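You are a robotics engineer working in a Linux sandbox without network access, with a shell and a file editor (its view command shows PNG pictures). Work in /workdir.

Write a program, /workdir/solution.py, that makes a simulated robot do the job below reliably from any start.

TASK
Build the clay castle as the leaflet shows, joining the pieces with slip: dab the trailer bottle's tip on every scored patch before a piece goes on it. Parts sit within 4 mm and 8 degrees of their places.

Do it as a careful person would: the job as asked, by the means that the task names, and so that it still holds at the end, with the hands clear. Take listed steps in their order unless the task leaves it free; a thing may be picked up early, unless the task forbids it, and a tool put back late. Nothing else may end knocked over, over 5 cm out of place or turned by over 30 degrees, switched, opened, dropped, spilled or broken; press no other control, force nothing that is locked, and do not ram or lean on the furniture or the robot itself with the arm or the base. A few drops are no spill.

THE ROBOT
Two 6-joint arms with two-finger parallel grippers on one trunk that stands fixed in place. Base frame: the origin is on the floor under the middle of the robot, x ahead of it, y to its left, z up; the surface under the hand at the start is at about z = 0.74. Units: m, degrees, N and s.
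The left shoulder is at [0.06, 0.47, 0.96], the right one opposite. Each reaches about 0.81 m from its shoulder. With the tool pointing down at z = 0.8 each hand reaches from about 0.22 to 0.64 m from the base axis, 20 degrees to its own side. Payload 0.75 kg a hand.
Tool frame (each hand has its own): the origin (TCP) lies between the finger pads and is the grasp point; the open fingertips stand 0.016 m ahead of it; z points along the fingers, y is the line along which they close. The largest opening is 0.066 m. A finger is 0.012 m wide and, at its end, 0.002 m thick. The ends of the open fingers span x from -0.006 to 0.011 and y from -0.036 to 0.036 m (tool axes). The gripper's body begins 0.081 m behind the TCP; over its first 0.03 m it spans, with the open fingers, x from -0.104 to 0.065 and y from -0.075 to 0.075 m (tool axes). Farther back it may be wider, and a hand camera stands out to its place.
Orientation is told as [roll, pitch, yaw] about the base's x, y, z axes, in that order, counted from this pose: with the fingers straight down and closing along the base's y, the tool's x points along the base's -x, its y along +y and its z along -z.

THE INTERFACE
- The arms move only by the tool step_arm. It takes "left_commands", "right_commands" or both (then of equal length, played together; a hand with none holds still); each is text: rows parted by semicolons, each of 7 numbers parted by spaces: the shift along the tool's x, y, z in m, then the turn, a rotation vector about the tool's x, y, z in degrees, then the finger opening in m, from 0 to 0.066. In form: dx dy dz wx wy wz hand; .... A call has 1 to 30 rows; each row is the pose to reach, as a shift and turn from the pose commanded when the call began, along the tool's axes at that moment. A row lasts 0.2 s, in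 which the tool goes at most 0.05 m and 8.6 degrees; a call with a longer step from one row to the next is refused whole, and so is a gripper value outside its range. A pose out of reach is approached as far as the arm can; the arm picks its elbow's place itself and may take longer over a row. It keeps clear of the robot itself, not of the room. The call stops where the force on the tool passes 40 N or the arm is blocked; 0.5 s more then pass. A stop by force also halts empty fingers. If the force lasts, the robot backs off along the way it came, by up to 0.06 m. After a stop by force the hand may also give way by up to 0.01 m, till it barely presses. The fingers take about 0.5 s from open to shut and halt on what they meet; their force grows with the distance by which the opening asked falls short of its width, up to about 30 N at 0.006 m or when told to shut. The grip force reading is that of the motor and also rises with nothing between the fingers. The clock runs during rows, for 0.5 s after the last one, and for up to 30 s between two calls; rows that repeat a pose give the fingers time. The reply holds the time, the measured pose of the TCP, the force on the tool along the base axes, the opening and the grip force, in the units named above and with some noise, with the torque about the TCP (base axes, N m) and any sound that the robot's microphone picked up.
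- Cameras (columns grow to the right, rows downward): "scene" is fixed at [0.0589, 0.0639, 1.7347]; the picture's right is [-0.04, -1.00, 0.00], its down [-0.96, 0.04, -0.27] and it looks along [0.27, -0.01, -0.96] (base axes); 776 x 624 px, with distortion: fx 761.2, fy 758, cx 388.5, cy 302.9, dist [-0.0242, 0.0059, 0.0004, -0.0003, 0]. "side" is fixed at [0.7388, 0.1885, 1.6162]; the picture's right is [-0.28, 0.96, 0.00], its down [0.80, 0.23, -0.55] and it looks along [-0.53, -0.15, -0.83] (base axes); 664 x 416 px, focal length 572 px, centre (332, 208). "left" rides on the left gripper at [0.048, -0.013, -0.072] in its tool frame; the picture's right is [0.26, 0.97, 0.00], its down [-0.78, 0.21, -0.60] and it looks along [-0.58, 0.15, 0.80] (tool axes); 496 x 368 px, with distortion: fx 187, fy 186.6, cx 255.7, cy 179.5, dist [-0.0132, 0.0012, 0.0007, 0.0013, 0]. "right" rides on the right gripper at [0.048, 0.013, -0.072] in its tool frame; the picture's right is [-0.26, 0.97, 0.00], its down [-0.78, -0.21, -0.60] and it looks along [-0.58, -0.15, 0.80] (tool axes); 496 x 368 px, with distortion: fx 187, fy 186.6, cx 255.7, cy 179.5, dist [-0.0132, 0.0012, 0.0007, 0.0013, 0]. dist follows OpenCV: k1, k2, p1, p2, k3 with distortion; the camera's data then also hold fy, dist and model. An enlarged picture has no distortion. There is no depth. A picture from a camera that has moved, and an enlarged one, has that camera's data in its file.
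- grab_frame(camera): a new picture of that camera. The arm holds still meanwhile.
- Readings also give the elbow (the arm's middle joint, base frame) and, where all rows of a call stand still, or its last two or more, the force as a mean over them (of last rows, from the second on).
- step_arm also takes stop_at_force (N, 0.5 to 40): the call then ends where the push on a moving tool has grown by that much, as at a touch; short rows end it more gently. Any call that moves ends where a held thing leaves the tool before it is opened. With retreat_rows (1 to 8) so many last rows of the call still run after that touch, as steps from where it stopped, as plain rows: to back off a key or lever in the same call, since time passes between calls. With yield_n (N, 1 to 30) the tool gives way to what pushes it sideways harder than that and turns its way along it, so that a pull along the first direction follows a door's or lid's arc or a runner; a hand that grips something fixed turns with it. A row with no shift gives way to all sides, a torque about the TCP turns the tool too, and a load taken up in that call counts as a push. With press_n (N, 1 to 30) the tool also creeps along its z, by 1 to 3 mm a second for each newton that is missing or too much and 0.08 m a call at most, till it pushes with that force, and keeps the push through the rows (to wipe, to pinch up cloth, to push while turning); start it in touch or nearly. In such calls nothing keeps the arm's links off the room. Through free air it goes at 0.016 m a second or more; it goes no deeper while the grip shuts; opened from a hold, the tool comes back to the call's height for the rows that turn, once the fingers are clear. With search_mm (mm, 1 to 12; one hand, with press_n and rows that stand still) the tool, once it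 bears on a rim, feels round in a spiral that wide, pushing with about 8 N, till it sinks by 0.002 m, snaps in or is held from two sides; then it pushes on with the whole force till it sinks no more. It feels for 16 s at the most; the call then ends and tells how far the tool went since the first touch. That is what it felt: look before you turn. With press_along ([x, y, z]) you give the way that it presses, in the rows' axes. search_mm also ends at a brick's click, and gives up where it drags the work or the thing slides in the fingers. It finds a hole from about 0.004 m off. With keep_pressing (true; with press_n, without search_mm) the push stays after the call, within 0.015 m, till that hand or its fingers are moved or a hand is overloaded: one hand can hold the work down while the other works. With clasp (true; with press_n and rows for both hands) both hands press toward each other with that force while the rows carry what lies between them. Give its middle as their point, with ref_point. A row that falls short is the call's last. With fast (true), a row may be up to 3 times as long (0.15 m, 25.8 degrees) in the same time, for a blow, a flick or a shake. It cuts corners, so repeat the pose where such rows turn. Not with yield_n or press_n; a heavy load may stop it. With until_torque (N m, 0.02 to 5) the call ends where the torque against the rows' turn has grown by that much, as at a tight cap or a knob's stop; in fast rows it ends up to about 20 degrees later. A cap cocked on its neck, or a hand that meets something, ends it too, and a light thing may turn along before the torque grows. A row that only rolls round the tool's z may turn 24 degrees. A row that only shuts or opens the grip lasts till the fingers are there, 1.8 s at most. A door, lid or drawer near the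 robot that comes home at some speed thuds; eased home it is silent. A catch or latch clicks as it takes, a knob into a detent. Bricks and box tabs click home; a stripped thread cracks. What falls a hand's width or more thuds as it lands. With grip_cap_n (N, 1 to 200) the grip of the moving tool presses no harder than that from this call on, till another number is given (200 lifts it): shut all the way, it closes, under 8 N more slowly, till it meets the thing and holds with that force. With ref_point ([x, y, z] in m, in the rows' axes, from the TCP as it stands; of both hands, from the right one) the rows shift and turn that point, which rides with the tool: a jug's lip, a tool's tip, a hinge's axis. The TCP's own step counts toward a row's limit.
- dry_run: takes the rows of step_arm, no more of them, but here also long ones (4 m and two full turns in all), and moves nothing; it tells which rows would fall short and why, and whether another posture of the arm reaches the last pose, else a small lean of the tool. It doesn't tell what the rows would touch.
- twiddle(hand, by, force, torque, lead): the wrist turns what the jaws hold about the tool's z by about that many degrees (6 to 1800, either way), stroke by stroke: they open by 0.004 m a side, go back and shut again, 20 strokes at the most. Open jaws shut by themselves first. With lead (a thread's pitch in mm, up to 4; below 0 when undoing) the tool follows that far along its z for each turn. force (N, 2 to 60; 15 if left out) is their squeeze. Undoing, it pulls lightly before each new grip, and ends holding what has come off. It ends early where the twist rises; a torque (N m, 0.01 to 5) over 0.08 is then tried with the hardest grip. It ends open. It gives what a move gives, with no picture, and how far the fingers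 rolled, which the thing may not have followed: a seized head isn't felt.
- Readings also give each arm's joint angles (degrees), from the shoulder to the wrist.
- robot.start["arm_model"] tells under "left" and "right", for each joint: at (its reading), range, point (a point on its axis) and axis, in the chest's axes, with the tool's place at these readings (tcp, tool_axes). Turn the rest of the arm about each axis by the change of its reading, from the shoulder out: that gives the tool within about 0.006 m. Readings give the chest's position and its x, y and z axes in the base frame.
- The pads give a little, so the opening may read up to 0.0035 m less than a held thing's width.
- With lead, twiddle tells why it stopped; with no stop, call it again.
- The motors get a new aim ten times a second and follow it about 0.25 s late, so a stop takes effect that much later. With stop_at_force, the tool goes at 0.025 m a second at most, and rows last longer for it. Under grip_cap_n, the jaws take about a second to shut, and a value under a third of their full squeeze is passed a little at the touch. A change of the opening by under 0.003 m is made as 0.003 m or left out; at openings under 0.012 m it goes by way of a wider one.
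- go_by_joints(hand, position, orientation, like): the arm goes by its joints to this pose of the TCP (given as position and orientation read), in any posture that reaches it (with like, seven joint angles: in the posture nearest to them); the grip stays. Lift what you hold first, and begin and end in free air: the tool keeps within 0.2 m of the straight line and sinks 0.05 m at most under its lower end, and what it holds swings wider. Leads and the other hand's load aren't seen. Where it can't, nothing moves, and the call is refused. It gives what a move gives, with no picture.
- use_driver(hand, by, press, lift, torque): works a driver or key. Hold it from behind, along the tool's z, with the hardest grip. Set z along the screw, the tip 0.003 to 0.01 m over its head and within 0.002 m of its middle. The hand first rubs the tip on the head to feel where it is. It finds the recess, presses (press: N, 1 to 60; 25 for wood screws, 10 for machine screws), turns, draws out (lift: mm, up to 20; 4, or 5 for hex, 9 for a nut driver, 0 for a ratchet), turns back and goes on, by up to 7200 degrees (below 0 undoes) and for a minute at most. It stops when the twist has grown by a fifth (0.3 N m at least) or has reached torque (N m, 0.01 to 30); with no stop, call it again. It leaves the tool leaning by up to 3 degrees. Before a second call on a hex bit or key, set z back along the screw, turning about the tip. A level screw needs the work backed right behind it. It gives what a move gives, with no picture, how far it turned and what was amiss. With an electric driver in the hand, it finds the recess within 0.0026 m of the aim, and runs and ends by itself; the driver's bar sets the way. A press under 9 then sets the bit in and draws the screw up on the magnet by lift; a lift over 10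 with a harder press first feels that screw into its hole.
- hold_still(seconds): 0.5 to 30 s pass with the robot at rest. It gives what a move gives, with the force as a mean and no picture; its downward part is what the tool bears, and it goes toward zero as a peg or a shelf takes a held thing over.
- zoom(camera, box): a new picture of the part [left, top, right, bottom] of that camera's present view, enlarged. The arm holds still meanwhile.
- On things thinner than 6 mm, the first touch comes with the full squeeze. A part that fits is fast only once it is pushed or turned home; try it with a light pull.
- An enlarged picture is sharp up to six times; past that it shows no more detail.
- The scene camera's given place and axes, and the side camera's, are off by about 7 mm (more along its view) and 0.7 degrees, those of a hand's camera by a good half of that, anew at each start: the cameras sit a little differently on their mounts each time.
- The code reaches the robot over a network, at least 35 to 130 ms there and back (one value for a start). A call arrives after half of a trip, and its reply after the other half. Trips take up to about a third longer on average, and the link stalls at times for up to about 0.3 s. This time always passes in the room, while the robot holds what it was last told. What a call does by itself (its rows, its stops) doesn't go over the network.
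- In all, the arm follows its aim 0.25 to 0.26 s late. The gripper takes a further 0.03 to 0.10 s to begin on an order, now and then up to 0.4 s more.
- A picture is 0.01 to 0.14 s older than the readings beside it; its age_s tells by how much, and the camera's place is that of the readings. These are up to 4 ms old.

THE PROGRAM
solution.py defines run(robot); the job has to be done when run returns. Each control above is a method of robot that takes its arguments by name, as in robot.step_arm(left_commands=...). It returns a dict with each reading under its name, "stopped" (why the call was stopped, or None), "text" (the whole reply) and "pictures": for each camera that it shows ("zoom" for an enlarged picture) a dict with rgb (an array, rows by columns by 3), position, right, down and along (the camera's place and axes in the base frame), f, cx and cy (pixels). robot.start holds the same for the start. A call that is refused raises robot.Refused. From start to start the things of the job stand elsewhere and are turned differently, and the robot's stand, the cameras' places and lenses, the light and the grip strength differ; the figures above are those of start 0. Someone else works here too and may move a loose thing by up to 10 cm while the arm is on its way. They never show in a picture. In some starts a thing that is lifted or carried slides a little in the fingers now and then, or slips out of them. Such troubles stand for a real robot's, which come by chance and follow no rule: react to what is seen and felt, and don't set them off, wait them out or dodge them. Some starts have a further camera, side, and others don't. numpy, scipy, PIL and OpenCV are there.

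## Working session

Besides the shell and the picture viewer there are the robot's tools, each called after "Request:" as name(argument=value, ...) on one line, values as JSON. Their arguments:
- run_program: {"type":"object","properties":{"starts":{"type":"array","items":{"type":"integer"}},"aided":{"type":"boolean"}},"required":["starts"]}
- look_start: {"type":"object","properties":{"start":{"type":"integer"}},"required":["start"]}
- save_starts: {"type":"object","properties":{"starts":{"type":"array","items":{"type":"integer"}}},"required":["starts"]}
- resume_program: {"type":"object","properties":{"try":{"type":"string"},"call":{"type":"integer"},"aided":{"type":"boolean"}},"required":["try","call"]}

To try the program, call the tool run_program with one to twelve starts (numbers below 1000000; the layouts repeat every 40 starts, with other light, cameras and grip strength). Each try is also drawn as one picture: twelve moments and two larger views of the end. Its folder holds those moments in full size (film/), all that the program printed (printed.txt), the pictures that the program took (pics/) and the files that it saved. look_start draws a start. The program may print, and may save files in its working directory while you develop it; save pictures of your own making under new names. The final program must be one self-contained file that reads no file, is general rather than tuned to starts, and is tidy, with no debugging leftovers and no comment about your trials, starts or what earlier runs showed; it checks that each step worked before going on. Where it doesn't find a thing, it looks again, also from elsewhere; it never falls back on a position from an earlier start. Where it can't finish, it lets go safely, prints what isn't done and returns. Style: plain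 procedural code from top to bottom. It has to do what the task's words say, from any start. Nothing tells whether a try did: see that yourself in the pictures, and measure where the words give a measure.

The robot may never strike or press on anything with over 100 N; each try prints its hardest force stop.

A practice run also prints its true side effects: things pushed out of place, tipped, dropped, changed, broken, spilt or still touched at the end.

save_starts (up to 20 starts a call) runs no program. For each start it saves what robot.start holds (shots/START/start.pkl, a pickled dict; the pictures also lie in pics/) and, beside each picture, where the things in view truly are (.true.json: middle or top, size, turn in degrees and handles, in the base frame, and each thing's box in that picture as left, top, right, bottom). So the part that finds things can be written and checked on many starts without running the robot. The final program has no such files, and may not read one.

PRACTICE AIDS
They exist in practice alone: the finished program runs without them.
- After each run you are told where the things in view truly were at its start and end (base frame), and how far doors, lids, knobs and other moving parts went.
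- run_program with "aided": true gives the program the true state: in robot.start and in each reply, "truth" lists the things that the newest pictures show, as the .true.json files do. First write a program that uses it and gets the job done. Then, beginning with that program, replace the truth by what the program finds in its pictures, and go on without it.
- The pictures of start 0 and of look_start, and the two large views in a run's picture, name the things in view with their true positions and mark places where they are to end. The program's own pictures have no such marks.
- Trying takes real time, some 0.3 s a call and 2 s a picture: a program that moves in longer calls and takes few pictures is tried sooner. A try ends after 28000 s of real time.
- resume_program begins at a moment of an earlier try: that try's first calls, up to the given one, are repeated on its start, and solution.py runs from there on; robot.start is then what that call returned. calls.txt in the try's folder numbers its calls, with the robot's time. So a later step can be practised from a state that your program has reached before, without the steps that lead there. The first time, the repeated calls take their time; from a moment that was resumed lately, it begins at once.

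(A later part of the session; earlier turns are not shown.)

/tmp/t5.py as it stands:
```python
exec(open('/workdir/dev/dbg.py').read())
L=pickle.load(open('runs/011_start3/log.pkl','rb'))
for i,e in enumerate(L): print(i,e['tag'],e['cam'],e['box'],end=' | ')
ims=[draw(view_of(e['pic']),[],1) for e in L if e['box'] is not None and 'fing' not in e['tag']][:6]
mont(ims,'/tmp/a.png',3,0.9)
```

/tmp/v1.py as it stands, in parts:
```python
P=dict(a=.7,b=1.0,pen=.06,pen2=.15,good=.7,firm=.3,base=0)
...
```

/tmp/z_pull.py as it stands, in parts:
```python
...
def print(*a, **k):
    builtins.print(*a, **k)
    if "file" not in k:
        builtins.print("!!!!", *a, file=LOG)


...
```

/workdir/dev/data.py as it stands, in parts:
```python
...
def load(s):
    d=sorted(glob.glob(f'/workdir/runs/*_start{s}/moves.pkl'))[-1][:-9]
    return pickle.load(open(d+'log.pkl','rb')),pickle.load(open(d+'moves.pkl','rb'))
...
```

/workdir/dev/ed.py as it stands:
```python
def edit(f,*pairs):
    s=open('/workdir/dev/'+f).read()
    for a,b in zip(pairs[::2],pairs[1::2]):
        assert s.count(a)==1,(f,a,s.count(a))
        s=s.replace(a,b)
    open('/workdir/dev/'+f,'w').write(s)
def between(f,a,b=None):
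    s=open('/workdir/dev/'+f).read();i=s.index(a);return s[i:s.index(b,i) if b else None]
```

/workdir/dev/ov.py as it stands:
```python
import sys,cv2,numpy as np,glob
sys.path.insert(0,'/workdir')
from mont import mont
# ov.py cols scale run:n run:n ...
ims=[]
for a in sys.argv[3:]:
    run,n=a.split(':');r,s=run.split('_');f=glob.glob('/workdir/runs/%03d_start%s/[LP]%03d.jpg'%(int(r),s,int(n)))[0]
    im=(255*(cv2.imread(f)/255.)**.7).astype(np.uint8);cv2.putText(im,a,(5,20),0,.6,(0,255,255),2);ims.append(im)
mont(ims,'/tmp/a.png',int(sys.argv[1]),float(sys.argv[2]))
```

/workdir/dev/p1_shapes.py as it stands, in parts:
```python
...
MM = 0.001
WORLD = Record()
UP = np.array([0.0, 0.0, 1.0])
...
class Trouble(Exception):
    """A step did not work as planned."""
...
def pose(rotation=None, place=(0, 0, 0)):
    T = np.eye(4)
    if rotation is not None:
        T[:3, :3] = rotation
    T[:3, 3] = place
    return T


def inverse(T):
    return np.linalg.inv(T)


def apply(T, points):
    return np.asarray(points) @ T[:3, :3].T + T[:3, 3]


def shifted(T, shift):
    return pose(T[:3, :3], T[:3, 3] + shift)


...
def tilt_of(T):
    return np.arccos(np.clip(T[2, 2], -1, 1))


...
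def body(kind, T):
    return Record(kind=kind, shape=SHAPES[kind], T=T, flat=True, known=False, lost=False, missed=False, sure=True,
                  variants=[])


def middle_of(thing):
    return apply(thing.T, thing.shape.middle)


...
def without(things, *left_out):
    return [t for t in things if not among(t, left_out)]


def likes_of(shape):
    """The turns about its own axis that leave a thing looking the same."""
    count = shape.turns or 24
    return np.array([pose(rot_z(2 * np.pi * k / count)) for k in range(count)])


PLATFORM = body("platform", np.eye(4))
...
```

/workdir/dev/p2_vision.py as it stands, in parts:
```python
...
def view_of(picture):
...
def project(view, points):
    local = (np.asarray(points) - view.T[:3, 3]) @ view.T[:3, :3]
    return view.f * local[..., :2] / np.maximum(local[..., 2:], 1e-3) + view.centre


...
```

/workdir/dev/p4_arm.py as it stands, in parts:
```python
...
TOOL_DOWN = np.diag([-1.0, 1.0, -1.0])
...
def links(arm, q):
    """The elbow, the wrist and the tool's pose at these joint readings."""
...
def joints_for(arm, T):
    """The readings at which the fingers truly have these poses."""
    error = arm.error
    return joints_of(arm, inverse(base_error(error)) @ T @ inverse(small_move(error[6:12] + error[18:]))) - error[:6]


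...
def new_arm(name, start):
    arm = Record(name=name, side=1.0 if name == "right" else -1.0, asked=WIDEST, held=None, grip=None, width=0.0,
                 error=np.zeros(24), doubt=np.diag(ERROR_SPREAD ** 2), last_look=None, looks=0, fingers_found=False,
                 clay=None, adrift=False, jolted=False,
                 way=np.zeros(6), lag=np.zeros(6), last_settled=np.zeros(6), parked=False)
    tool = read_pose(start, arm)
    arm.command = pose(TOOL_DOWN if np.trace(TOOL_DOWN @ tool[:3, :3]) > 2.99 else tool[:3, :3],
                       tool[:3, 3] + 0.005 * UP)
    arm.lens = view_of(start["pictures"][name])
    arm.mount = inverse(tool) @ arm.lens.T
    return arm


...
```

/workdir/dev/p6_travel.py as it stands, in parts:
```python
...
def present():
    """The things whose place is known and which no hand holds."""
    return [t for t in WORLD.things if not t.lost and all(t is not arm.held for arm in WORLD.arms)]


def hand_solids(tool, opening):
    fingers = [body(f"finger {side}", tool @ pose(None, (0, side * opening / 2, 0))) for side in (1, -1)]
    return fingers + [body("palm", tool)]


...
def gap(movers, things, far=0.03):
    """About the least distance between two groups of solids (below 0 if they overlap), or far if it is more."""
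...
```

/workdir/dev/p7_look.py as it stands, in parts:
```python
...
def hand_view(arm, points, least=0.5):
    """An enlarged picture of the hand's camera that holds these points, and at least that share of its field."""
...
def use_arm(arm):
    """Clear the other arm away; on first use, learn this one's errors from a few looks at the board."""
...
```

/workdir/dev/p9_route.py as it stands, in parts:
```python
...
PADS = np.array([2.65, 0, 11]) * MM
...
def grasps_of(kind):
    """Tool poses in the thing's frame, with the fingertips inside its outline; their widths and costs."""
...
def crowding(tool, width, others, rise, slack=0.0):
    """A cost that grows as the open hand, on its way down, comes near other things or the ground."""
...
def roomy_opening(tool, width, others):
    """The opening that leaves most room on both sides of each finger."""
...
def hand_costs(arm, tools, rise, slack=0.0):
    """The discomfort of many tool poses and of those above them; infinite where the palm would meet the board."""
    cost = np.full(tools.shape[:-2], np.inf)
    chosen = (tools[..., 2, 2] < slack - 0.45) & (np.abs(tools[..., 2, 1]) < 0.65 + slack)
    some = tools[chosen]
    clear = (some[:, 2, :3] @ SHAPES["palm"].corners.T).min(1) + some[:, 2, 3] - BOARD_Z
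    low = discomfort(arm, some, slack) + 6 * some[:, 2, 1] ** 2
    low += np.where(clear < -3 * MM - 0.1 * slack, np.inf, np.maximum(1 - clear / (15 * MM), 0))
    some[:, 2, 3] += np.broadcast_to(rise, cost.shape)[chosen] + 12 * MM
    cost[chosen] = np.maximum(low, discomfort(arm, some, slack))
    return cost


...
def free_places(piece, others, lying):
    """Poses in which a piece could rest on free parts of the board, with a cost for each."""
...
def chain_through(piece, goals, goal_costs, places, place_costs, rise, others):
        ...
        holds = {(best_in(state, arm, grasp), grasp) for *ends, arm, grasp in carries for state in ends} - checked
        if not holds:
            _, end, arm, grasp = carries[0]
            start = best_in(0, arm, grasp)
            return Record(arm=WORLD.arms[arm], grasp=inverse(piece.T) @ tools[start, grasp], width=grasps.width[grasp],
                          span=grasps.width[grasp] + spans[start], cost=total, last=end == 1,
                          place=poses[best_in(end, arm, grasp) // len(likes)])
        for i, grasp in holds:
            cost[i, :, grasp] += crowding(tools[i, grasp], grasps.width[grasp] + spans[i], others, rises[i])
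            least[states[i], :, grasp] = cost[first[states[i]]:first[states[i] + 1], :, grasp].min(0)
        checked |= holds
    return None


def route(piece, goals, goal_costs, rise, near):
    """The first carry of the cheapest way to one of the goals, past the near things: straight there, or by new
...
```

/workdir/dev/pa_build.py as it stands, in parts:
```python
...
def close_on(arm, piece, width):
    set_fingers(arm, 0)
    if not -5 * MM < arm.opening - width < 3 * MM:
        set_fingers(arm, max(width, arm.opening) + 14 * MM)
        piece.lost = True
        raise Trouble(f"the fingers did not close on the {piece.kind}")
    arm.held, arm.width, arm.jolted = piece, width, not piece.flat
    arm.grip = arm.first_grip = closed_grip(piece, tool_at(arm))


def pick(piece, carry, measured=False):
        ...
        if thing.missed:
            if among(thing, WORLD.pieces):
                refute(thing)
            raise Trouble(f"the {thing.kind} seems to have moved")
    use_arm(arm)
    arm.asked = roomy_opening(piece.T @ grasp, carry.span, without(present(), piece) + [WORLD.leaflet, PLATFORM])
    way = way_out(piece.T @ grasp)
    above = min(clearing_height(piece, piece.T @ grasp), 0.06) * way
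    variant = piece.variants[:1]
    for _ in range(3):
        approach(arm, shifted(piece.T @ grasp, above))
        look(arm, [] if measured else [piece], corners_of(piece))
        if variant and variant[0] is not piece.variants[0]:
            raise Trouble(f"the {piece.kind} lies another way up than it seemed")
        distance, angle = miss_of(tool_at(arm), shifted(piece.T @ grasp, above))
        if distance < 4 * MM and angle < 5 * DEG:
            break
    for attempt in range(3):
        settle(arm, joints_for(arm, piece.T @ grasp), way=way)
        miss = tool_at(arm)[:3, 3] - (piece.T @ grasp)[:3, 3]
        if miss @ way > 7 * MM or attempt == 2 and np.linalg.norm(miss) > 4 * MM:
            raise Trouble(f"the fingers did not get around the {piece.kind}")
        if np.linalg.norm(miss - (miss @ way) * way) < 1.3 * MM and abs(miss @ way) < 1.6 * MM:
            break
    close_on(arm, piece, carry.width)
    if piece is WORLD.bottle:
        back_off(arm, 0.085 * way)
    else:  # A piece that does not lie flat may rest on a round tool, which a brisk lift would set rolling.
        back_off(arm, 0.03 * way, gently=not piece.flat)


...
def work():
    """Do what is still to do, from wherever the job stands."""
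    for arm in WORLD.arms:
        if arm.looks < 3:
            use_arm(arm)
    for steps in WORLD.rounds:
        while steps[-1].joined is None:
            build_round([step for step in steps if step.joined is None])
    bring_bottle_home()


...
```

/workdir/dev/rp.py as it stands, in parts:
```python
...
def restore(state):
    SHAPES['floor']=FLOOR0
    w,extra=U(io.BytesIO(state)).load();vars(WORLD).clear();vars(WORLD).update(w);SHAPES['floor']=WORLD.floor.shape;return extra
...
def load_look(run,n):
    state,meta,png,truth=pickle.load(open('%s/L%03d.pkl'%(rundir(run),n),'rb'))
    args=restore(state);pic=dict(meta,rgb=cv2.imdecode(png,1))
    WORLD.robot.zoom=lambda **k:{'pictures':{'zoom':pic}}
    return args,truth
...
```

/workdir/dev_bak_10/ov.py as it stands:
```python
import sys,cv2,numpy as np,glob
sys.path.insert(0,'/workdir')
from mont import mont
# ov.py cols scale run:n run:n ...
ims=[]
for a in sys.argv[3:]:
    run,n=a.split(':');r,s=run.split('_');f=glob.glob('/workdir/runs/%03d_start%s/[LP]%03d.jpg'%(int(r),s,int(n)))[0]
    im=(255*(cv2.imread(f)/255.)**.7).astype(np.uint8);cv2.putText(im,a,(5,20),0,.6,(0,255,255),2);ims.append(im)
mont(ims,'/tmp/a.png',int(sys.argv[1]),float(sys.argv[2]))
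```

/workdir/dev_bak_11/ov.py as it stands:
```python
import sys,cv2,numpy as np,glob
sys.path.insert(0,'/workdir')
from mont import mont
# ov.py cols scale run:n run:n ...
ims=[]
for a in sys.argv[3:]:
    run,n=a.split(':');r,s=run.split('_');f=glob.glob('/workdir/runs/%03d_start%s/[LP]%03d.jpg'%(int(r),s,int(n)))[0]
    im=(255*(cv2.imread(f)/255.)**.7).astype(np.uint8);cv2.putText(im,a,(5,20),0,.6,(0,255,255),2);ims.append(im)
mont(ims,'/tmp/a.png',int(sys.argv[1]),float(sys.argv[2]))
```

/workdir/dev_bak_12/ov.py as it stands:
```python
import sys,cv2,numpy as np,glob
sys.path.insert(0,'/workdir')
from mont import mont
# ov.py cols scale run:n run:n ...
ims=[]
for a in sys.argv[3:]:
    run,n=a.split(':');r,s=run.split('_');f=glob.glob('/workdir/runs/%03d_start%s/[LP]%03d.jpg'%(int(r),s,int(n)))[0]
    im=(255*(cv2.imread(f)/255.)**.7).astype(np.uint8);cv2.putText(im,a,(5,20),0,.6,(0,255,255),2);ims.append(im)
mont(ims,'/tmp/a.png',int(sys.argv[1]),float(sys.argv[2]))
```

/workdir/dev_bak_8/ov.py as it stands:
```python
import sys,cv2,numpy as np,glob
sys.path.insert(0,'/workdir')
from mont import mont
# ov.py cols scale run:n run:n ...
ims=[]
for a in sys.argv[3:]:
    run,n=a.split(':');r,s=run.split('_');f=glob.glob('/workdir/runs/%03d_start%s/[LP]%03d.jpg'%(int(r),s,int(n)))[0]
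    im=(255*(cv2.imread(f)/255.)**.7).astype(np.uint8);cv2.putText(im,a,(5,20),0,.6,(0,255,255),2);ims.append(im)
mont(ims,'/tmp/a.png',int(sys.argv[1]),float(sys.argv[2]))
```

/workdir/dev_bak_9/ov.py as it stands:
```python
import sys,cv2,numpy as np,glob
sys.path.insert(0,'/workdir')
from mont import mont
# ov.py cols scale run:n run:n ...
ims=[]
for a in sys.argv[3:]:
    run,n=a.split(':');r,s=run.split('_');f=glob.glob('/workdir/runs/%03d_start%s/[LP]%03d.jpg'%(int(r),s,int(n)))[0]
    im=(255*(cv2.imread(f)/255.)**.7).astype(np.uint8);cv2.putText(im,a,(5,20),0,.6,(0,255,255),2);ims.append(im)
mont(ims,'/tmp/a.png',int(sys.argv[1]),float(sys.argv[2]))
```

View /tmp/a.png

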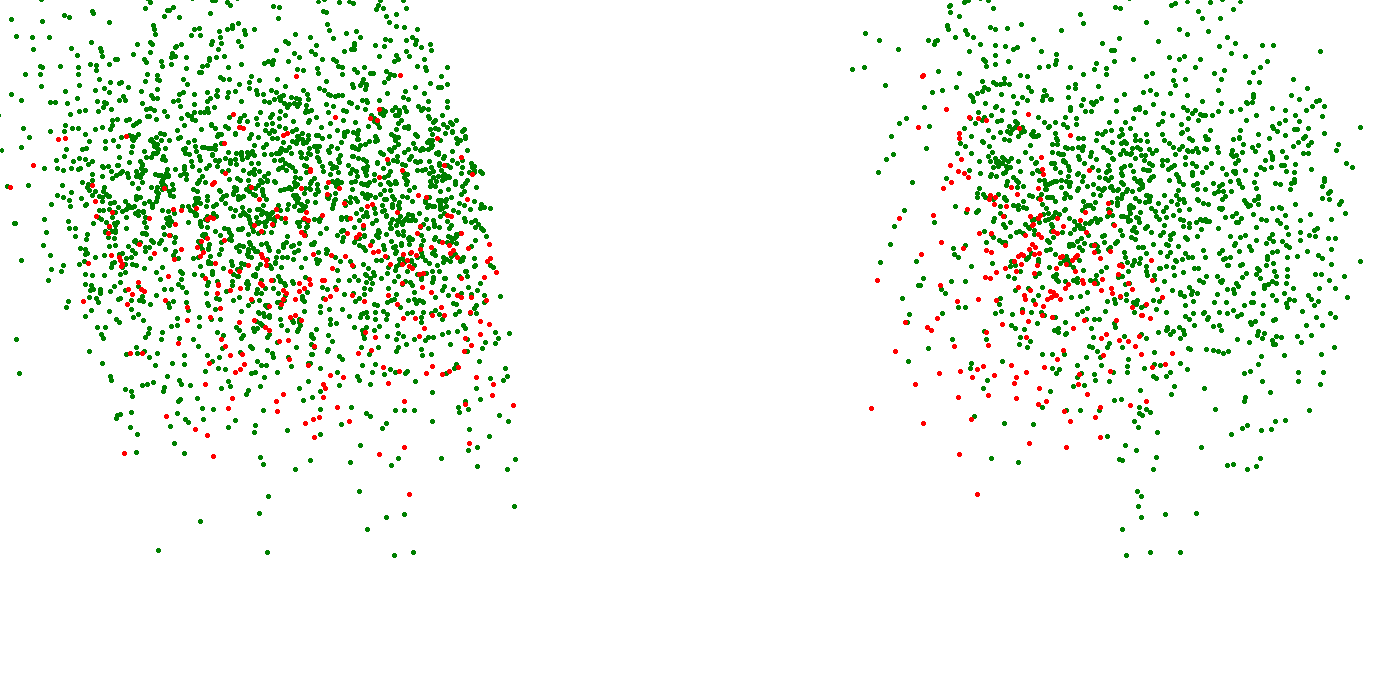

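```bash
cd /workdir; grep -n -B1 -A6 '"palm"\|"platform"\|^PLATFORM' dev/p1_shapes.py | cut -c1-150 | head -70; cat > /tmp/t3.py <<'E'
exec(open('/workdir/dev/rp.py').read())
good,bad=pickle.load(open('/tmp/gb.pkl','rb'))
def f(side,q):
    arm=Record(side=side,name='right' if side>0 else 'left');e,w,T=links(arm,q)
    return gap([body('palm',T)],[PLATFORM],0.2)/MM
g=np.array([f(*x) for x in good]);b=np.array([f(*x) for x in bad])
bins=np.arange(-40,120,10)
print(bins);print(np.histogram(g,bins)[0]);print(np.histogram(b,bins)[0])
args,truth=load_look('060_start6103',50)
arm=args[0];T=links(arm,arm.q)[2]
for h in (0,0.01,0.02,0.03,0.04,0.05): print(h,gap([body('palm',shifted(T,-h*UP))],[PLATFORM],0.2)/MM)
E
python3 /tmp/t3.py
```

```text
207-    "leaflet": solid([convex([(x, y + d, z) for x in (-210, 210) for y, z in ((0, 0), (147, 261)) for d in (0, 4)])]),
208:    "platform": solid([block((-300, 180), (-800, 800), (600, 840))]),
209-    "table": solid([block((0, 1000), (-900, 900), (600, 739))]),
210-    "finger 1": solid(finger(1)),
211-    "finger -1": solid(finger(-1)),
212:    "palm": solid([block((-42, 42), (-80, 80), (-118, -76)), block((35, 73), (-33, 33), (-110, -64)),
213-                   block((-121, -30), (-29, 29), (-145, -88)), block((-40, 40), (-45, 45), (-250, -110))]),
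214-    "board": solid([block((-330, 330), (-117.4, 117.4), (0, 8))], turns=2),
215-}
216-
217-
218-def body(kind, T):
--
246-
247:PLATFORM = body("platform", np.eye(4))
248-TABLE = body("table", np.eye(4))
[-40 -30 -20 -10   0  10  20  30  40  50  60  70  80  90 100 110]
[  1  18  45  78 119 142 152 162 180 152 146 125 116 125 118]
[23 27 26 35 32 33 20 26 17 10  7  1  0  0  0]
0 52.37547786462271
0.01 42.3754778646227
0.02 32.375477864622695
0.03 22.375477864622685
0.04 12.375477864622674
0.05 2.375477864622666
```

```bash
cd /workdir; cat > /tmp/t4.py <<'E'
exec(open('/workdir/dev/rp.py').read())
from scipy.optimize import minimize
good,bad=pickle.load(open('/tmp/gb.pkl','rb'))
def T_(side,q): return links(Record(side=side),q)[2]
Ts=np.array([T_(*x) for x in good+bad]);y=np.r_[np.ones(len(good)),-np.ones(len(bad))]
def dist(p,Ts,box):
    S=p[2:].reshape(-1,4)
    c=np.einsum('nij,kj->nki',Ts[:,:3,:3],S[:,:3])+Ts[:,None,:3,3]*1000
    dx,dz=c[...,0]-p[0],c[...,2]-p[1]
    d=np.hypot(np.maximum(dx,0),np.maximum(dz,0))+np.minimum(np.maximum(dx,dz),0) if box else np.hypot(dx,dz)
    return (d-S[:,3]).min(1)
rng=np.random.default_rng(0)
for box in (1,0):
  for k in (1,2,3):
    best=None
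    for t in range(6):
        p=np.r_[(180,840) if box else (120,780),np.c_[rng.normal(0,40,(k,2)),rng.uniform(-150,-30,k),np.full(k,70 if box else 150)].ravel()]
        r=minimize(lambda p:np.logaddexp(0,-y*dist(p,Ts,box)/2).sum(),p)
        if best is None or r.fun<best.fun: best=r
    d=dist(best.x,Ts,box)
    print(box,k,round(best.fun),'wrong',((d<0)&(y>0)).sum(),((d>0)&(y<0)).sum(),best.x.round(0))
E
python3 /tmp/t4.py
```

```text
1 1 535 wrong 61 64 [146. 813.  -6.   0. -61.  96.]
1 2 358 wrong 53 52 [176. 833.  -0.   1. -33.  46. -14.  -3. -94.  67.]
1 3 220 wrong 40 39 [ 152.  822.  -16.   -9. -106.   91.    2.   31.  -31.   54.    1.  -31.  -25.   51.]
0 1 534 wrong 62 63 [146. 813.  -6.   0. -61.  96.]
0 2 351 wrong 52 53 [172. 827. -13.  -2. -91.  72.   0.  -0. -30.  50.]
0 3 228 wrong 40 42 [ 144.  814.    0.  -27.  -28.   65.  -16.   -9. -107.  102.    1.   30.  -33.   66.]
```

```bash
cd /workdir; cat >> /tmp/t4.py <<'E'
E
sed -i 's/for box in (1,0):/for box in (1,):/; s/for k in (1,2,3):/for k in (4,5,6):/; s/range(6)/range(8)/' /tmp/t4.py; time python3 /tmp/t4.py
```

```text
1 4 168 wrong 30 30 [ 156.  824.   -1.  -29.  -31.   52.   -0.   18.  -81.   73.  -24.  -22. -114.   81.    3.   36.   -4.   31.]
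1 5 132 wrong 24 24 [ 161.  826.    2.   35.   -3.   26.  -12.  -34.  -81.   57.  -79.    3. -116.   43.    0.  -33.  -17.   36.    1.   19.  -80.   65.]
1 6 113 wrong 22 18 [ 160.  826.    0.   31.  -48.   49.  -12.  -35.  -83.   59.    5.   34.    3.   23.    0.  -33.  -18.   38.    2.   12.  -91.   66.  -79.    3. -117.   44.]
real	3m7.732s
user	2m56.389s
sys	0m10.439s
```

```bash
cd /workdir; sed -n '1,/^rng/p' /tmp/t4.py > /tmp/t5.py; cat >> /tmp/t5.py <<'E'
args,truth=load_look('060_start6103',50)
arm=args[0];T=links(arm,arm.q)[2];piece=args[1][0]
TT=np.array([shifted(T,-h*UP) for h in (0,0.01,0.02,0.03,0.04,0.05)])
sym=lambda p:np.r_[p[0],p[1],0,p[2],p[3],p[4], 0,-p[2],p[3],p[4], p[5],p[6],p[7],p[8], p[5],-p[6],p[7],p[8], p[9],0,p[10],p[11]]
r=minimize(lambda p:np.logaddexp(0,-y*dist(sym(p),Ts,1)/2).sum(),[160,826,33,-17,36,-5,30,-82,58,-79,-116,43]);print(r.fun,r.x.round())
for p in ([176,833,0,1,-33,46,-14,-3,-94,67],[161,826,2,35,-3,26,-12,-34,-81,57,-79,3,-116,43,0,-33,-17,36,1,19,-80,65],sym(r.x)):
    p=np.array(p,float);d=dist(p,Ts,1)
    print('bad',np.percentile(d[y<0],[50,90,95,99,100]).round(),'good',np.percentile(d[y>0],[0,.5,1,2,5]).round(),dist(p,TT,1).round())
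E
python3 /tmp/t5.py
```

```text
160.61985498384178 [ 161.  827.   35.   -6.   28.   -3.   21.  -79.   64.  -80. -120.   44.]
bad [-8.  4.  6. 10. 15.] good [-23. -12.  -7.  -3.   6.] [  2.  -4.  -9. -11. -11. -11.]
bad [-9.  0.  3.  6.  9.] good [-21.  -2.   0.   2.   7.] [  2.   1.   1.  -1.  -9. -17.]
bad [-9.  1.  3.  7. 13.] good [-18.  -4.  -2.   2.   7.] [  1.  -0.  -0.  -1.  -9. -16.]
```

```bash
cd /workdir/dev; grep -n '!!!!' ../runs/060_start6096/log.txt | head -5; n=$(grep -n '!!!!' ../runs/060_start6096/log.txt | head -1 | cut -d: -f1); sed -n "$((n-8)),$((n+4))p" ../runs/060_start6096/log.txt | cut -c1-200; ls ../runs/060_start6096/W*; python3 ov.py 1 1 60_6096:98 2>&1 | tail -2
```

```text
305:!!!! 598 s: no grasp takes the tower to its place
318:!!!! 642 s: no grasp takes the tower to its place
331:!!!! 682 s: no grasp takes the tower to its place
344:!!!! 724 s: no grasp takes the tower to its place
357:!!!! 766 s: no grasp takes the tower to its place
[  598 c322 p102] ROUND ['spire', 'tower', 'tower']
[  598 c322 p102]   route ->  5.5s
[  598 c322 p102] clear_away 
[  598 c322 p102]   route ->  5.2s
[  598 c322 p102]   route ->  5.1s
[  598 c322 p102]   route ->  4.9s
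[  598 c322 p102]   route ->  4.6s
[  598 c322 p102]   route ->  4.8s
!!!! 598 s: no grasp takes the tower to its place
[  598 c322 p102] recover 
[  633 c330 p108] P96 0.6s lost [] tipped [('bottle', 0), ('tower', 90)] unknown ['tower']
[  633 c330 p108] ROUND ['spire', 'tower', 'tower']
[  639 c332 p109] L97 l q0.91 h 0.1s tool[-0.1 0. -0. ][-0.1 0.  0.1] tower(108,0.97,0.87)[-0.9 0.1 -1.1][ 1.8 -0. -0.3]
../runs/060_start6096/W0027.pkl
../runs/060_start6096/W0203.pkl
../runs/060_start6096/W0278.pkl
../runs/060_start6096/W0322.pkl
../runs/060_start6096/W0330.pkl
../runs/060_start6096/W0342.pkl
../runs/060_start6096/W0354.pkl
../runs/060_start6096/W0366.pkl
../runs/060_start6096/W0378.pkl
../runs/060_start6096/W0390.pkl
../runs/060_start6096/W0402.pkl
../runs/060_start6096/W0414.pkl
../runs/060_start6096/W0426.pkl
../runs/060_start6096/W0438.pkl
../runs/060_start6096/W0450.pkl
```

View /tmp/a.png

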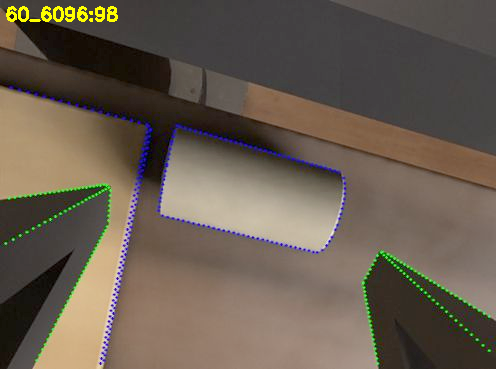

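```bash
cd /workdir/dev; grep -n ' P[0-9]* ' ../runs/060_start6096/log.txt | head -4 | cut -c1-200;  grep -n 'tower' ../runs/060_start6096/log.txt | head -12 | cut -c1-200; cat > /tmp/t6.py <<'E'
exec(open('/workdir/dev/rp.py').read())
restore(open('/workdir/runs/060_start6096/W0342.pkl','rb').read())
t=[p for p in WORLD.pieces if p.kind=='tower' and tilt_of(p.T)>1][0]
print(t.T, middle_of(t), WORLD.board.T[:3,3])
g=grasps_of('tower');likes=likes_of(t.shape)
tools=(t.T@likes)[:,None]@g.T
near=without(present(),t); others=near+[WORLD.leaflet,PLATFORM]
places,costs=free_places(t,near,True);print(len(places),sum(tilt_of(p)<0.1 for p in places))
up=np.array([p for p in places if tilt_of(p)<0.1])
for arm in WORLD.arms:
    c=hand_costs(arm,tools,0.04)
    print(arm.name,np.isfinite(c).sum())
    for l,k in np.argwhere(np.isfinite(c)):
        cr=crowding(tools[l,k],g.width[k],others,0.04)
        if np.isfinite(cr):
            cu=hand_costs(arm,(up[:,None]@likes)@g.T[k],0.04).min()
            print(l,k,'z',round(apply(g.T[k],PADS)[2]*1000),'axis',g.T[k][2,2].round(2),'tilt',round(np.degrees(np.arccos(-tools[l,k][2,2]))),c[l,k].round(1),round(cr,1),cu.round(1))
E
python3 /tmp/t6.py | awk 'NR<60'
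```

```text
2:[   10 c10 p6] P1 29.2s lost [] tipped [('bottle', 0), ('short wall', 0), ('tower', 90)] unknown ['window wall', 'window wall', 'turret', 'tower']
307:[  633 c330 p108] P96 0.6s lost [] tipped [('bottle', 0), ('tower', 90)] unknown ['tower']
320:[  674 c342 p116] P99 0.6s lost [] tipped [('bottle', 0), ('tower', 90)] unknown ['tower']
333:[  715 c354 p124] P102 0.6s lost [] tipped [('bottle', 0), ('tower', 90)] unknown ['tower']
2:[   10 c10 p6] P1 29.2s lost [] tipped [('bottle', 0), ('short wall', 0), ('tower', 90)] unknown ['window wall', 'window wall', 'turret', 'tower']
18:[   97 c38 p19] L12 l q0.96 h 0.1s tool[0.8 0.7 0. ][-0. -0.  0.1] tower(141,0.99,0.90)[-0.3 0.1 -0.8][ 1.7 -0. -0.3]
19:[  100 c40 p20] L13 l q0.87 h 0.1s tool[-0.1 -0. -0.3][ 0. 0. -0.] tower(123,0.91,0.68)[ 0.2 -0.7 2.8][-2.5 0.  0.1]
297:[  598 c322 p102] ROUND ['spire', 'tower', 'tower']
305:!!!! 598 s: no grasp takes the tower to its place
307:[  633 c330 p108] P96 0.6s lost [] tipped [('bottle', 0), ('tower', 90)] unknown ['tower']
308:[  633 c330 p108] ROUND ['spire', 'tower', 'tower']
309:[  639 c332 p109] L97 l q0.91 h 0.1s tool[-0.1 0. -0. ][-0.1 0.  0.1] tower(108,0.97,0.87)[-0.9 0.1 -1.1][ 1.8 -0. -0.3]
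310:[  642 c334 p110] L98 l q0.90 h 0.1s tool[-0.1 -0.3 0. ][-0. 0. 0.] tower(127,0.97,0.81)[ 0.7 -0.3 3.4][-4.5 0.  0.4]
318:!!!! 642 s: no grasp takes the tower to its place
320:[  674 c342 p116] P99 0.6s lost [] tipped [('bottle', 0), ('tower', 90)] unknown ['tower']
321:[  674 c342 p116] ROUND ['spire', 'tower', 'tower']
[[-1.    -0.     0.002  0.199]
 [ 0.002  0.001  1.     0.179]
 [-0.     1.    -0.001  0.757]
 [ 0.     0.     0.     1.   ]] [0.199 0.214 0.757] [ 0.298 -0.164  0.739]
158 14
left 284
right 26
```

```bash
cd /workdir/runs; for d in 0[3-6]*_start*; do s=${d#*start}; if [ $((s % 40)) = 16 ] && [ -f $d/log.txt ]; then echo $d $(grep -c '!!!!' $d/log.txt); grep 'pick tower' $d/log.txt | cut -c1-120|head -3; fi; done; python3 - <<'E'
import json
T=json.load(open('/workdir/truth_all.json'))
print(type(T), list(T)[:3] if isinstance(T,dict) else len(T))
for s,ts in T.items():
    for t in ts:
        if t['centre'][0]<0.225 and t.get('tilt',0)>3 or t['centre'][0]<0.2: print(s,t['name'],t['centre'],t['yaw'],t['tilt'])
E
```

```text
033_start56 1
[  561 c318 p106] pick tower left tilt 15 at [216.  180.4 758.3] cost 8.3
[  710 c399 p128] pick tower right tilt 10 at [254.2  74.5 748. ] cost 0.1
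[  745 c422 p135] pick tower left tilt 30 at [363.   31.7 765.9] cost 2.4
056_start5056 0
[  532 c296 p95] pick tower left tilt 30 at [214.2 186.8 758.5] cost 9.1 
[  680 c373 p116] pick tower right tilt 10 at [254.   81.2 748. ] cost 0.1 
[  726 c394 p122] pick tower left tilt 30 at [335.2  97.  765.9] cost 2.3 
060_start6096 12
<class 'dict'> ['0', '1', '2']
16 round tower [0.215, 0.207, 0.758] 0.0 90
35 short wall [0.212, 0.203, 0.744] 42.0 90
```

```bash
cd /workdir/dev; cat > /tmp/t7.py <<'E'
exec(open('/workdir/dev/rp.py').read())
for d in sorted(glob.glob('/workdir/runs/0[56][09]_start*')):
    Ws=sorted(glob.glob(d+'/L*.pkl'))
    if len(Ws)<20: continue
    out=d[-13:]
    for k in (7,len(Ws)//2):
        state,meta,png,truth=pickle.load(open(Ws[k],'rb'));restore(state)
        b=[t for t in truth if t['name']=='clay pieces board']
        if not b: continue
        off=(WORLD.board.T[:3,3]-b[0]['centre'])[0]/MM
        e=[a.error[12]/MM for a in WORLD.arms]
        r=[]
        for a in WORLD.arms:
            T=pose(TOOL_DOWN,(0.22,-0.1*a.side,0.8));r.append((T[0,3]-links(a,joints_for(a,T))[2][0,3])/MM)
        out+=' | true %.0f base %.0f %.0f read %.0f %.0f'%(off,*e,*r)
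    print(out)
E
python3 /tmp/t7.py
```

```text
050_start4010 | true 0 base 12 -5 read 9 -5 | true 0 base 12 -6 read 9 -2
050_start4026 | true -9 base -10 -9 read -11 -8 | true -9 base -11 -9 read -11 -10
059_start2022 | true 1 base -8 5 read -8 3 | true 1 base -11 4 read -9 1
059_start5019 | true -3 base -2 -1 read -5 -1 | true -3 base -2 -1 read -5 -2
059_start6041 | true -11 base -8 -4 read -9 -8
059_start6042 | true 1 base -2 -2 read -0 -1
059_start6043 | true -12 base -17 -7 read -15 -11 | true -13 base -15 -9 read -13 -12
059_start6045 | true -7 base -1 -5 read -4 -4 | true -7 base -2 -4 read -4 -4
059_start6047 | true 21 base 14 12 read 19 19
059_start6048 | true 1 base 9 -10 read 3 -4
059_start6050 | true 4 base 12 -0 read 9 0 | true 4 base 12 -2 read 9 -1
059_start6051 | true -7 base -13 1 read -12 -7 | true -7 base -15 2 read -13 -6
059_start6052 | true 15 base -4 19 read 4 19
059_start6054 | true 3 base 8 -2 read 1 1 | true 3 base 8 -2 read 1 0
060_start6084 | true -2 base 6 -10 read -1 -6 | true -2 base 5 -12 read -1 -8
060_start6095 | true -1 base -7 -3 read -3 -4 | true -1 base -6 -2 read -4 -4
060_start6096 | true -17 base -16 -14 read -17 -17
060_start6097 | true 1 base 1 9 read 3 6 | true 1 base 1 9 read 3 6
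060_start6098 | true -5 base -8 -10 read -9 -8 | true -5 base -7 -9 read -8 -7
060_start6100 | true -17 base -11 -20 read -17 -18 | true -17 base -12 -20 read -17 -18
060_start6101 | true -13 base -9 -16 read -13 -17
060_start6103 | true 22 base 9 23 read 14 21 | true 22 base 9 24 read 15 20
060_start6105 | true -5 base -2 -10 read -2 -7 | true -5 base -2 -10 read -2 -8
060_start6106 | true 11 base 7 8 read 9 11 | true 11 base 6 8 read 9 10
060_start6109 | true -0 base -5 -0 read -6 -2
060_start6111 | true -1 base -2 7 read -5 2
```

```bash
cd /workdir/dev; cat > /tmp/t8.py <<'E'
exec(open('/workdir/dev/rp.py').read())
args,truth=load_look('060_start6096',98)
view=hand_view(args[0],args[2])
ims=[]
im=cv2.resize((255*(view.rgb[...,::-1]/255.)**0.6).astype(np.uint8),None,fx=1.5,fy=1.5)
def line(im,view,x,z,col,k):
    p=project(view,np.array([(x,y,z) for y in np.linspace(-0.3,0.45,120)]))
    for u in p: cv2.circle(im,tuple((u*k).astype(int)),1,col,-1)
for x,z,col in ((.161-.017,.827,(0,0,255)),(.18-.017,.84,(0,255,0)),(.161-.017,.74,(255,0,0))): line(im,view,x,z,col,1.5)
from PIL import Image
j=json.load(open('/workdir/start0/pics/000_side.json'));print(list(j))
rgb=np.array(Image.open('/workdir/runs/060_start6096/pics/'+sorted(f for f in os.listdir('/workdir/runs/060_start6096/pics') if f.endswith('png'))[0]))
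v=view_of(dict(j,rgb=np.array(Image.open('/workdir/start0/pics/000_side.png'))[...,:3]))
im2=np.ascontiguousarray(v.rgb[...,::-1])
for x,z,col in ((.161,.827,(0,0,255)),(.18,.84,(0,255,0)),(.161,.74,(255,0,0))): line(im2,v,x,z,col,1)
out=np.zeros((max(im.shape[0],im2.shape[0]),im.shape[1]+im2.shape[1],3),np.uint8);out[:im.shape[0],:im.shape[1]]=im;out[:im2.shape[0],im.shape[1]:]=im2
cv2.imwrite('/tmp/a.png',out)
E
python3 /tmp/t8.py
```

```text
['position', 'right', 'down', 'along', 'f', 'cx', 'cy', 'age_s']
```

View /tmp/a.png

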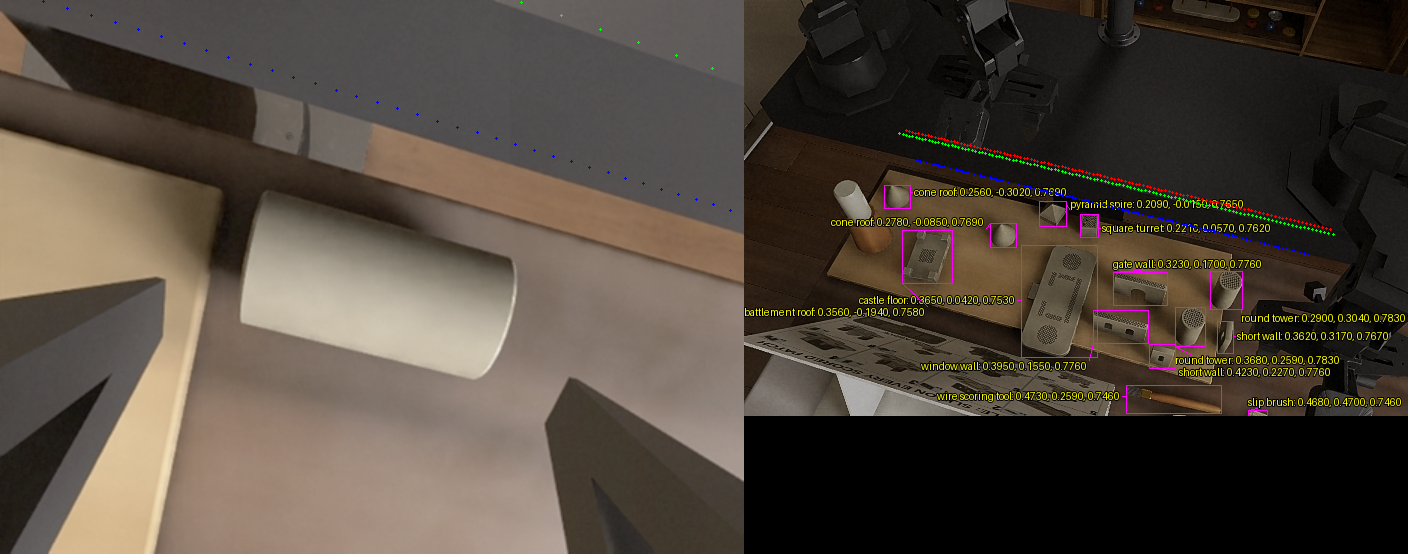

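```bash
cd /workdir/dev; grep -n 'def use_arm' -A22 p7_look.py p8_locate.py | cut -d- -f3- | head -30; grep -n 'PLATFORM' p[0-9a]_*.py | cut -c1-60 | wc -l; grep -n 'PLATFORM' p[1-8]_*.py | cut -c1-150; cat > /tmp/t9.py <<'E'
exec(open('/workdir/dev/rp.py').read())
def place_platform():
    T = pose(TOOL_DOWN, (0.22, 0, 0.8))
    PLATFORM.T = pose(None, np.mean([(T - links(arm, joints_for(arm, T))[2])[:3, 3] for arm in WORLD.arms], 0) * [1, 0, 0])
B=np.array([(-3,21,-79,64),(-3,-21,-79,64),(-80,0,-120,44)])*MM
def clear(T):
    c=apply(inverse(PLATFORM.T)@T,B[:,:3]);return (np.hypot(np.maximum(c[:,0]-.161,0),np.maximum(c[:,2]-.827,0))-B[:,3]).min()/MM
for run,W,kind in (('060_start6103','W0186','short wall'),('060_start6096','W0342','tower')):
    restore(open(f'/workdir/runs/{run}/{W}.pkl','rb').read())
    t=min([p for p in WORLD.pieces if p.kind==kind],key=lambda p:p.T[0,3])
    step=[s for r in WORLD.rounds for s in r if s.joined is None and s.kind==kind][0]
    for fix in (0,1):
        PLATFORM.T=np.eye(4)
        if fix: place_platform()
        c=route(t,[WORLD.floor.T@step.place],[0],step.rise,without(present(),t))
        if c is None: print(run,fix,None); continue
        T=t.T@c.grasp;o=roomy_opening(T,c.span,without(present(),t)+[PLATFORM]);P=PLATFORM.T;place_platform()
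        print(run,fix,P[0,3].round(3),c.arm.name,round(c.cost,1),c.last,T[:3,3],T[:3,2].round(2),T[:3,1].round(2),'open',o,'gap',round(gap(hand_solids(T,o),[PLATFORM],.1)/MM),'balls',round(clear(T)))
E
python3 /tmp/t9.py
```

```text
p7_look.py:215:def use_arm(arm):
    """Clear the other arm away; on first use, learn this one's errors from a few looks at the board."""
    park(without(WORLD.arms, arm)[0])
    for attempt in range(9):
        if arm.looks >= 3:
            return
        point = apply(WORLD.board.T, [arm.side * (0.1, 0.0, 0.17)[attempt % 3], 0, 0.03])
        wanted = np.array([(-0.5, 0.0, 1), (-0.1, -0.8 * arm.side, 1), (-0.3, 0.4 * arm.side, 1)][attempt % 3])
        arm.asked = WIDEST
        go_view(arm, point, 0.25 if arm.looks else 0.3, wanted)
        arm.fingers_found = arm.fingers_found or find_fingers(arm, 0.9 - 0.05 * attempt)
        try:
            if arm.fingers_found:
                look(arm, [], point[None], 0.8)
        except Trouble:
            continue
    raise Trouble(f"the {arm.name} hand does not recognise the table")
11
p1_shapes.py:247:PLATFORM = body("platform", np.eye(4))
p3_survey.py:185:    fit(view, [thing], [freedom([thing], factor)], [PLATFORM], survey.things, step=3)
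p7_look.py:155:                                 screens=[PLATFORM, WORLD.leaflet])
p8_locate.py:36:        match = fit(view, [board], [freedom(None, doubt, middle_of(board))], [PLATFORM], wide=view is not plan)
060_start6103 0 0.0 right 1.1 True [0.23  0.073 0.805] [-0.02 -0.01 -1.  ] [-0.72  0.69  0.01] open 0.0276 gap -3 balls 6
060_start6103 1 0.017 left 4.6 False [0.23  0.073 0.806] [-0.36 -0.37 -0.86] [ 0.72 -0.69 -0.01] open 0.0276 gap 7 balls 16
060_start6096 0 None
060_start6096 1 -0.017 left 8.9 False [0.201 0.234 0.766] [-0.26  0.   -0.97] [-0.97  0.    0.26] open 0.0428 gap 5 balls -3
```

```bash
cd /workdir/dev; grep -n 'def body' -A8 p1_shapes.py; cat > /tmp/e.py <<'E'
from ed import *
edit('p9_route.py',
'''    low += np.where(clear < -3 * MM - 0.1 * slack, np.inf, np.maximum(1 - clear / (15 * MM), 0))
''','''    low += np.where(clear < -3 * MM - 0.1 * slack, np.inf, np.maximum(1 - clear / (15 * MM), 0))
    for failed in arm.failed_grasps:
        low += 4 * (np.linalg.norm((some - failed)[:, :3] * [1, 1, 1, 25], axis=(1, 2)) < 0.8)
''',
'''            cost[i, :, grasp] += crowding(tools[i, grasp], grasps.width[grasp] + spans[i], others, rises[i])
''','''            cost[i, :, grasp] += crowding(tools[i, grasp], grasps.width[grasp] + spans[i], others, rises[i],
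                                          piece.leeway * (states[i] == 0))
''')
edit('p4_arm.py','clay=None, adrift=False, jolted=False,','clay=None, adrift=False, jolted=False, failed_grasps=[],')
edit('pa_build.py',
'''    variant = piece.variants[:1]
    for _ in range(3):
''','''    variant = piece.variants[:1]
    arm.failed_grasps.append(piece.T @ grasp)  # It is struck off again once the fingers are there.
    for _ in range(3):
''',
'''            break
    close_on(arm, piece, carry.width)
''','''            break
    arm.failed_grasps.pop()
    close_on(arm, piece, carry.width)
''',
'''    piece.lost = True
    raise Trouble(f"no grasp takes''','''    piece.lost, piece.leeway = True, min(piece.leeway + 2 * MM, 6 * MM)
    raise Trouble(f"no grasp takes''',
'''        if arm.looks < 3:
            use_arm(arm)
    for steps in WORLD.rounds:
''','''        if arm.looks < 3:
            use_arm(arm)
    near = pose(TOOL_DOWN, (0.22, 0, 0.8))  # The arms tell where the robot's own platform is in the scene's frame.
    PLATFORM.T[0, 3] = near[0, 3] - np.mean([links(arm, joints_for(arm, near))[2][0, 3] for arm in WORLD.arms])
    for steps in WORLD.rounds:
''')
E
PYTHONPATH=. python3 /tmp/e.py; grep -n 'vars(.*update\|vars(' p[0-9a]_*.py | cut -c1-170; grep -n 'gate\|!!!!' ../runs/060_start6100/log.txt | cut -c1-100 | head -12
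```

```text
218:def body(kind, T):
219-    return Record(kind=kind, shape=SHAPES[kind], T=T, flat=True, known=False, lost=False, missed=False, sure=True,
220-                  variants=[])
221-
222-
223-def middle_of(thing):
224-    return apply(thing.T, thing.shape.middle)
225-
226-
pa_build.py:416:    last = vars(piece).copy()
pa_build.py:428:    vars(piece).update(last)
13:[   68 c28 p15] ROUND ['window wall', 'short wall', 'short wall', 'gate wall']
157:[  364 c190 p64] pick gate wall right tilt 30 at [409.3  65.3 748. ] cost 1.1 
159:[  370 c192 p65] L57 r q0.81 h 0.1s tool[-0.2 -0.6 0.2][-0. -0.2 -0. ] gate wall(277,0.83,0.72)[
162:[  375 c195 p65] bring_to_castle gate wall
172:[  394 c207 p69] L61 r q0.70 h 0.1s tool[-0.3 0. -0.4][0. 0.2 0. ] gate wall(211,0.72,0.56)[-0.1
173:[  394 c207 p69]    SEAT gate wall off [ 1.7 -1.3] true-mine [0.1 0.9 0.5]
174:[  394 c207 p69] take_in gate wall age [177, 161]
```

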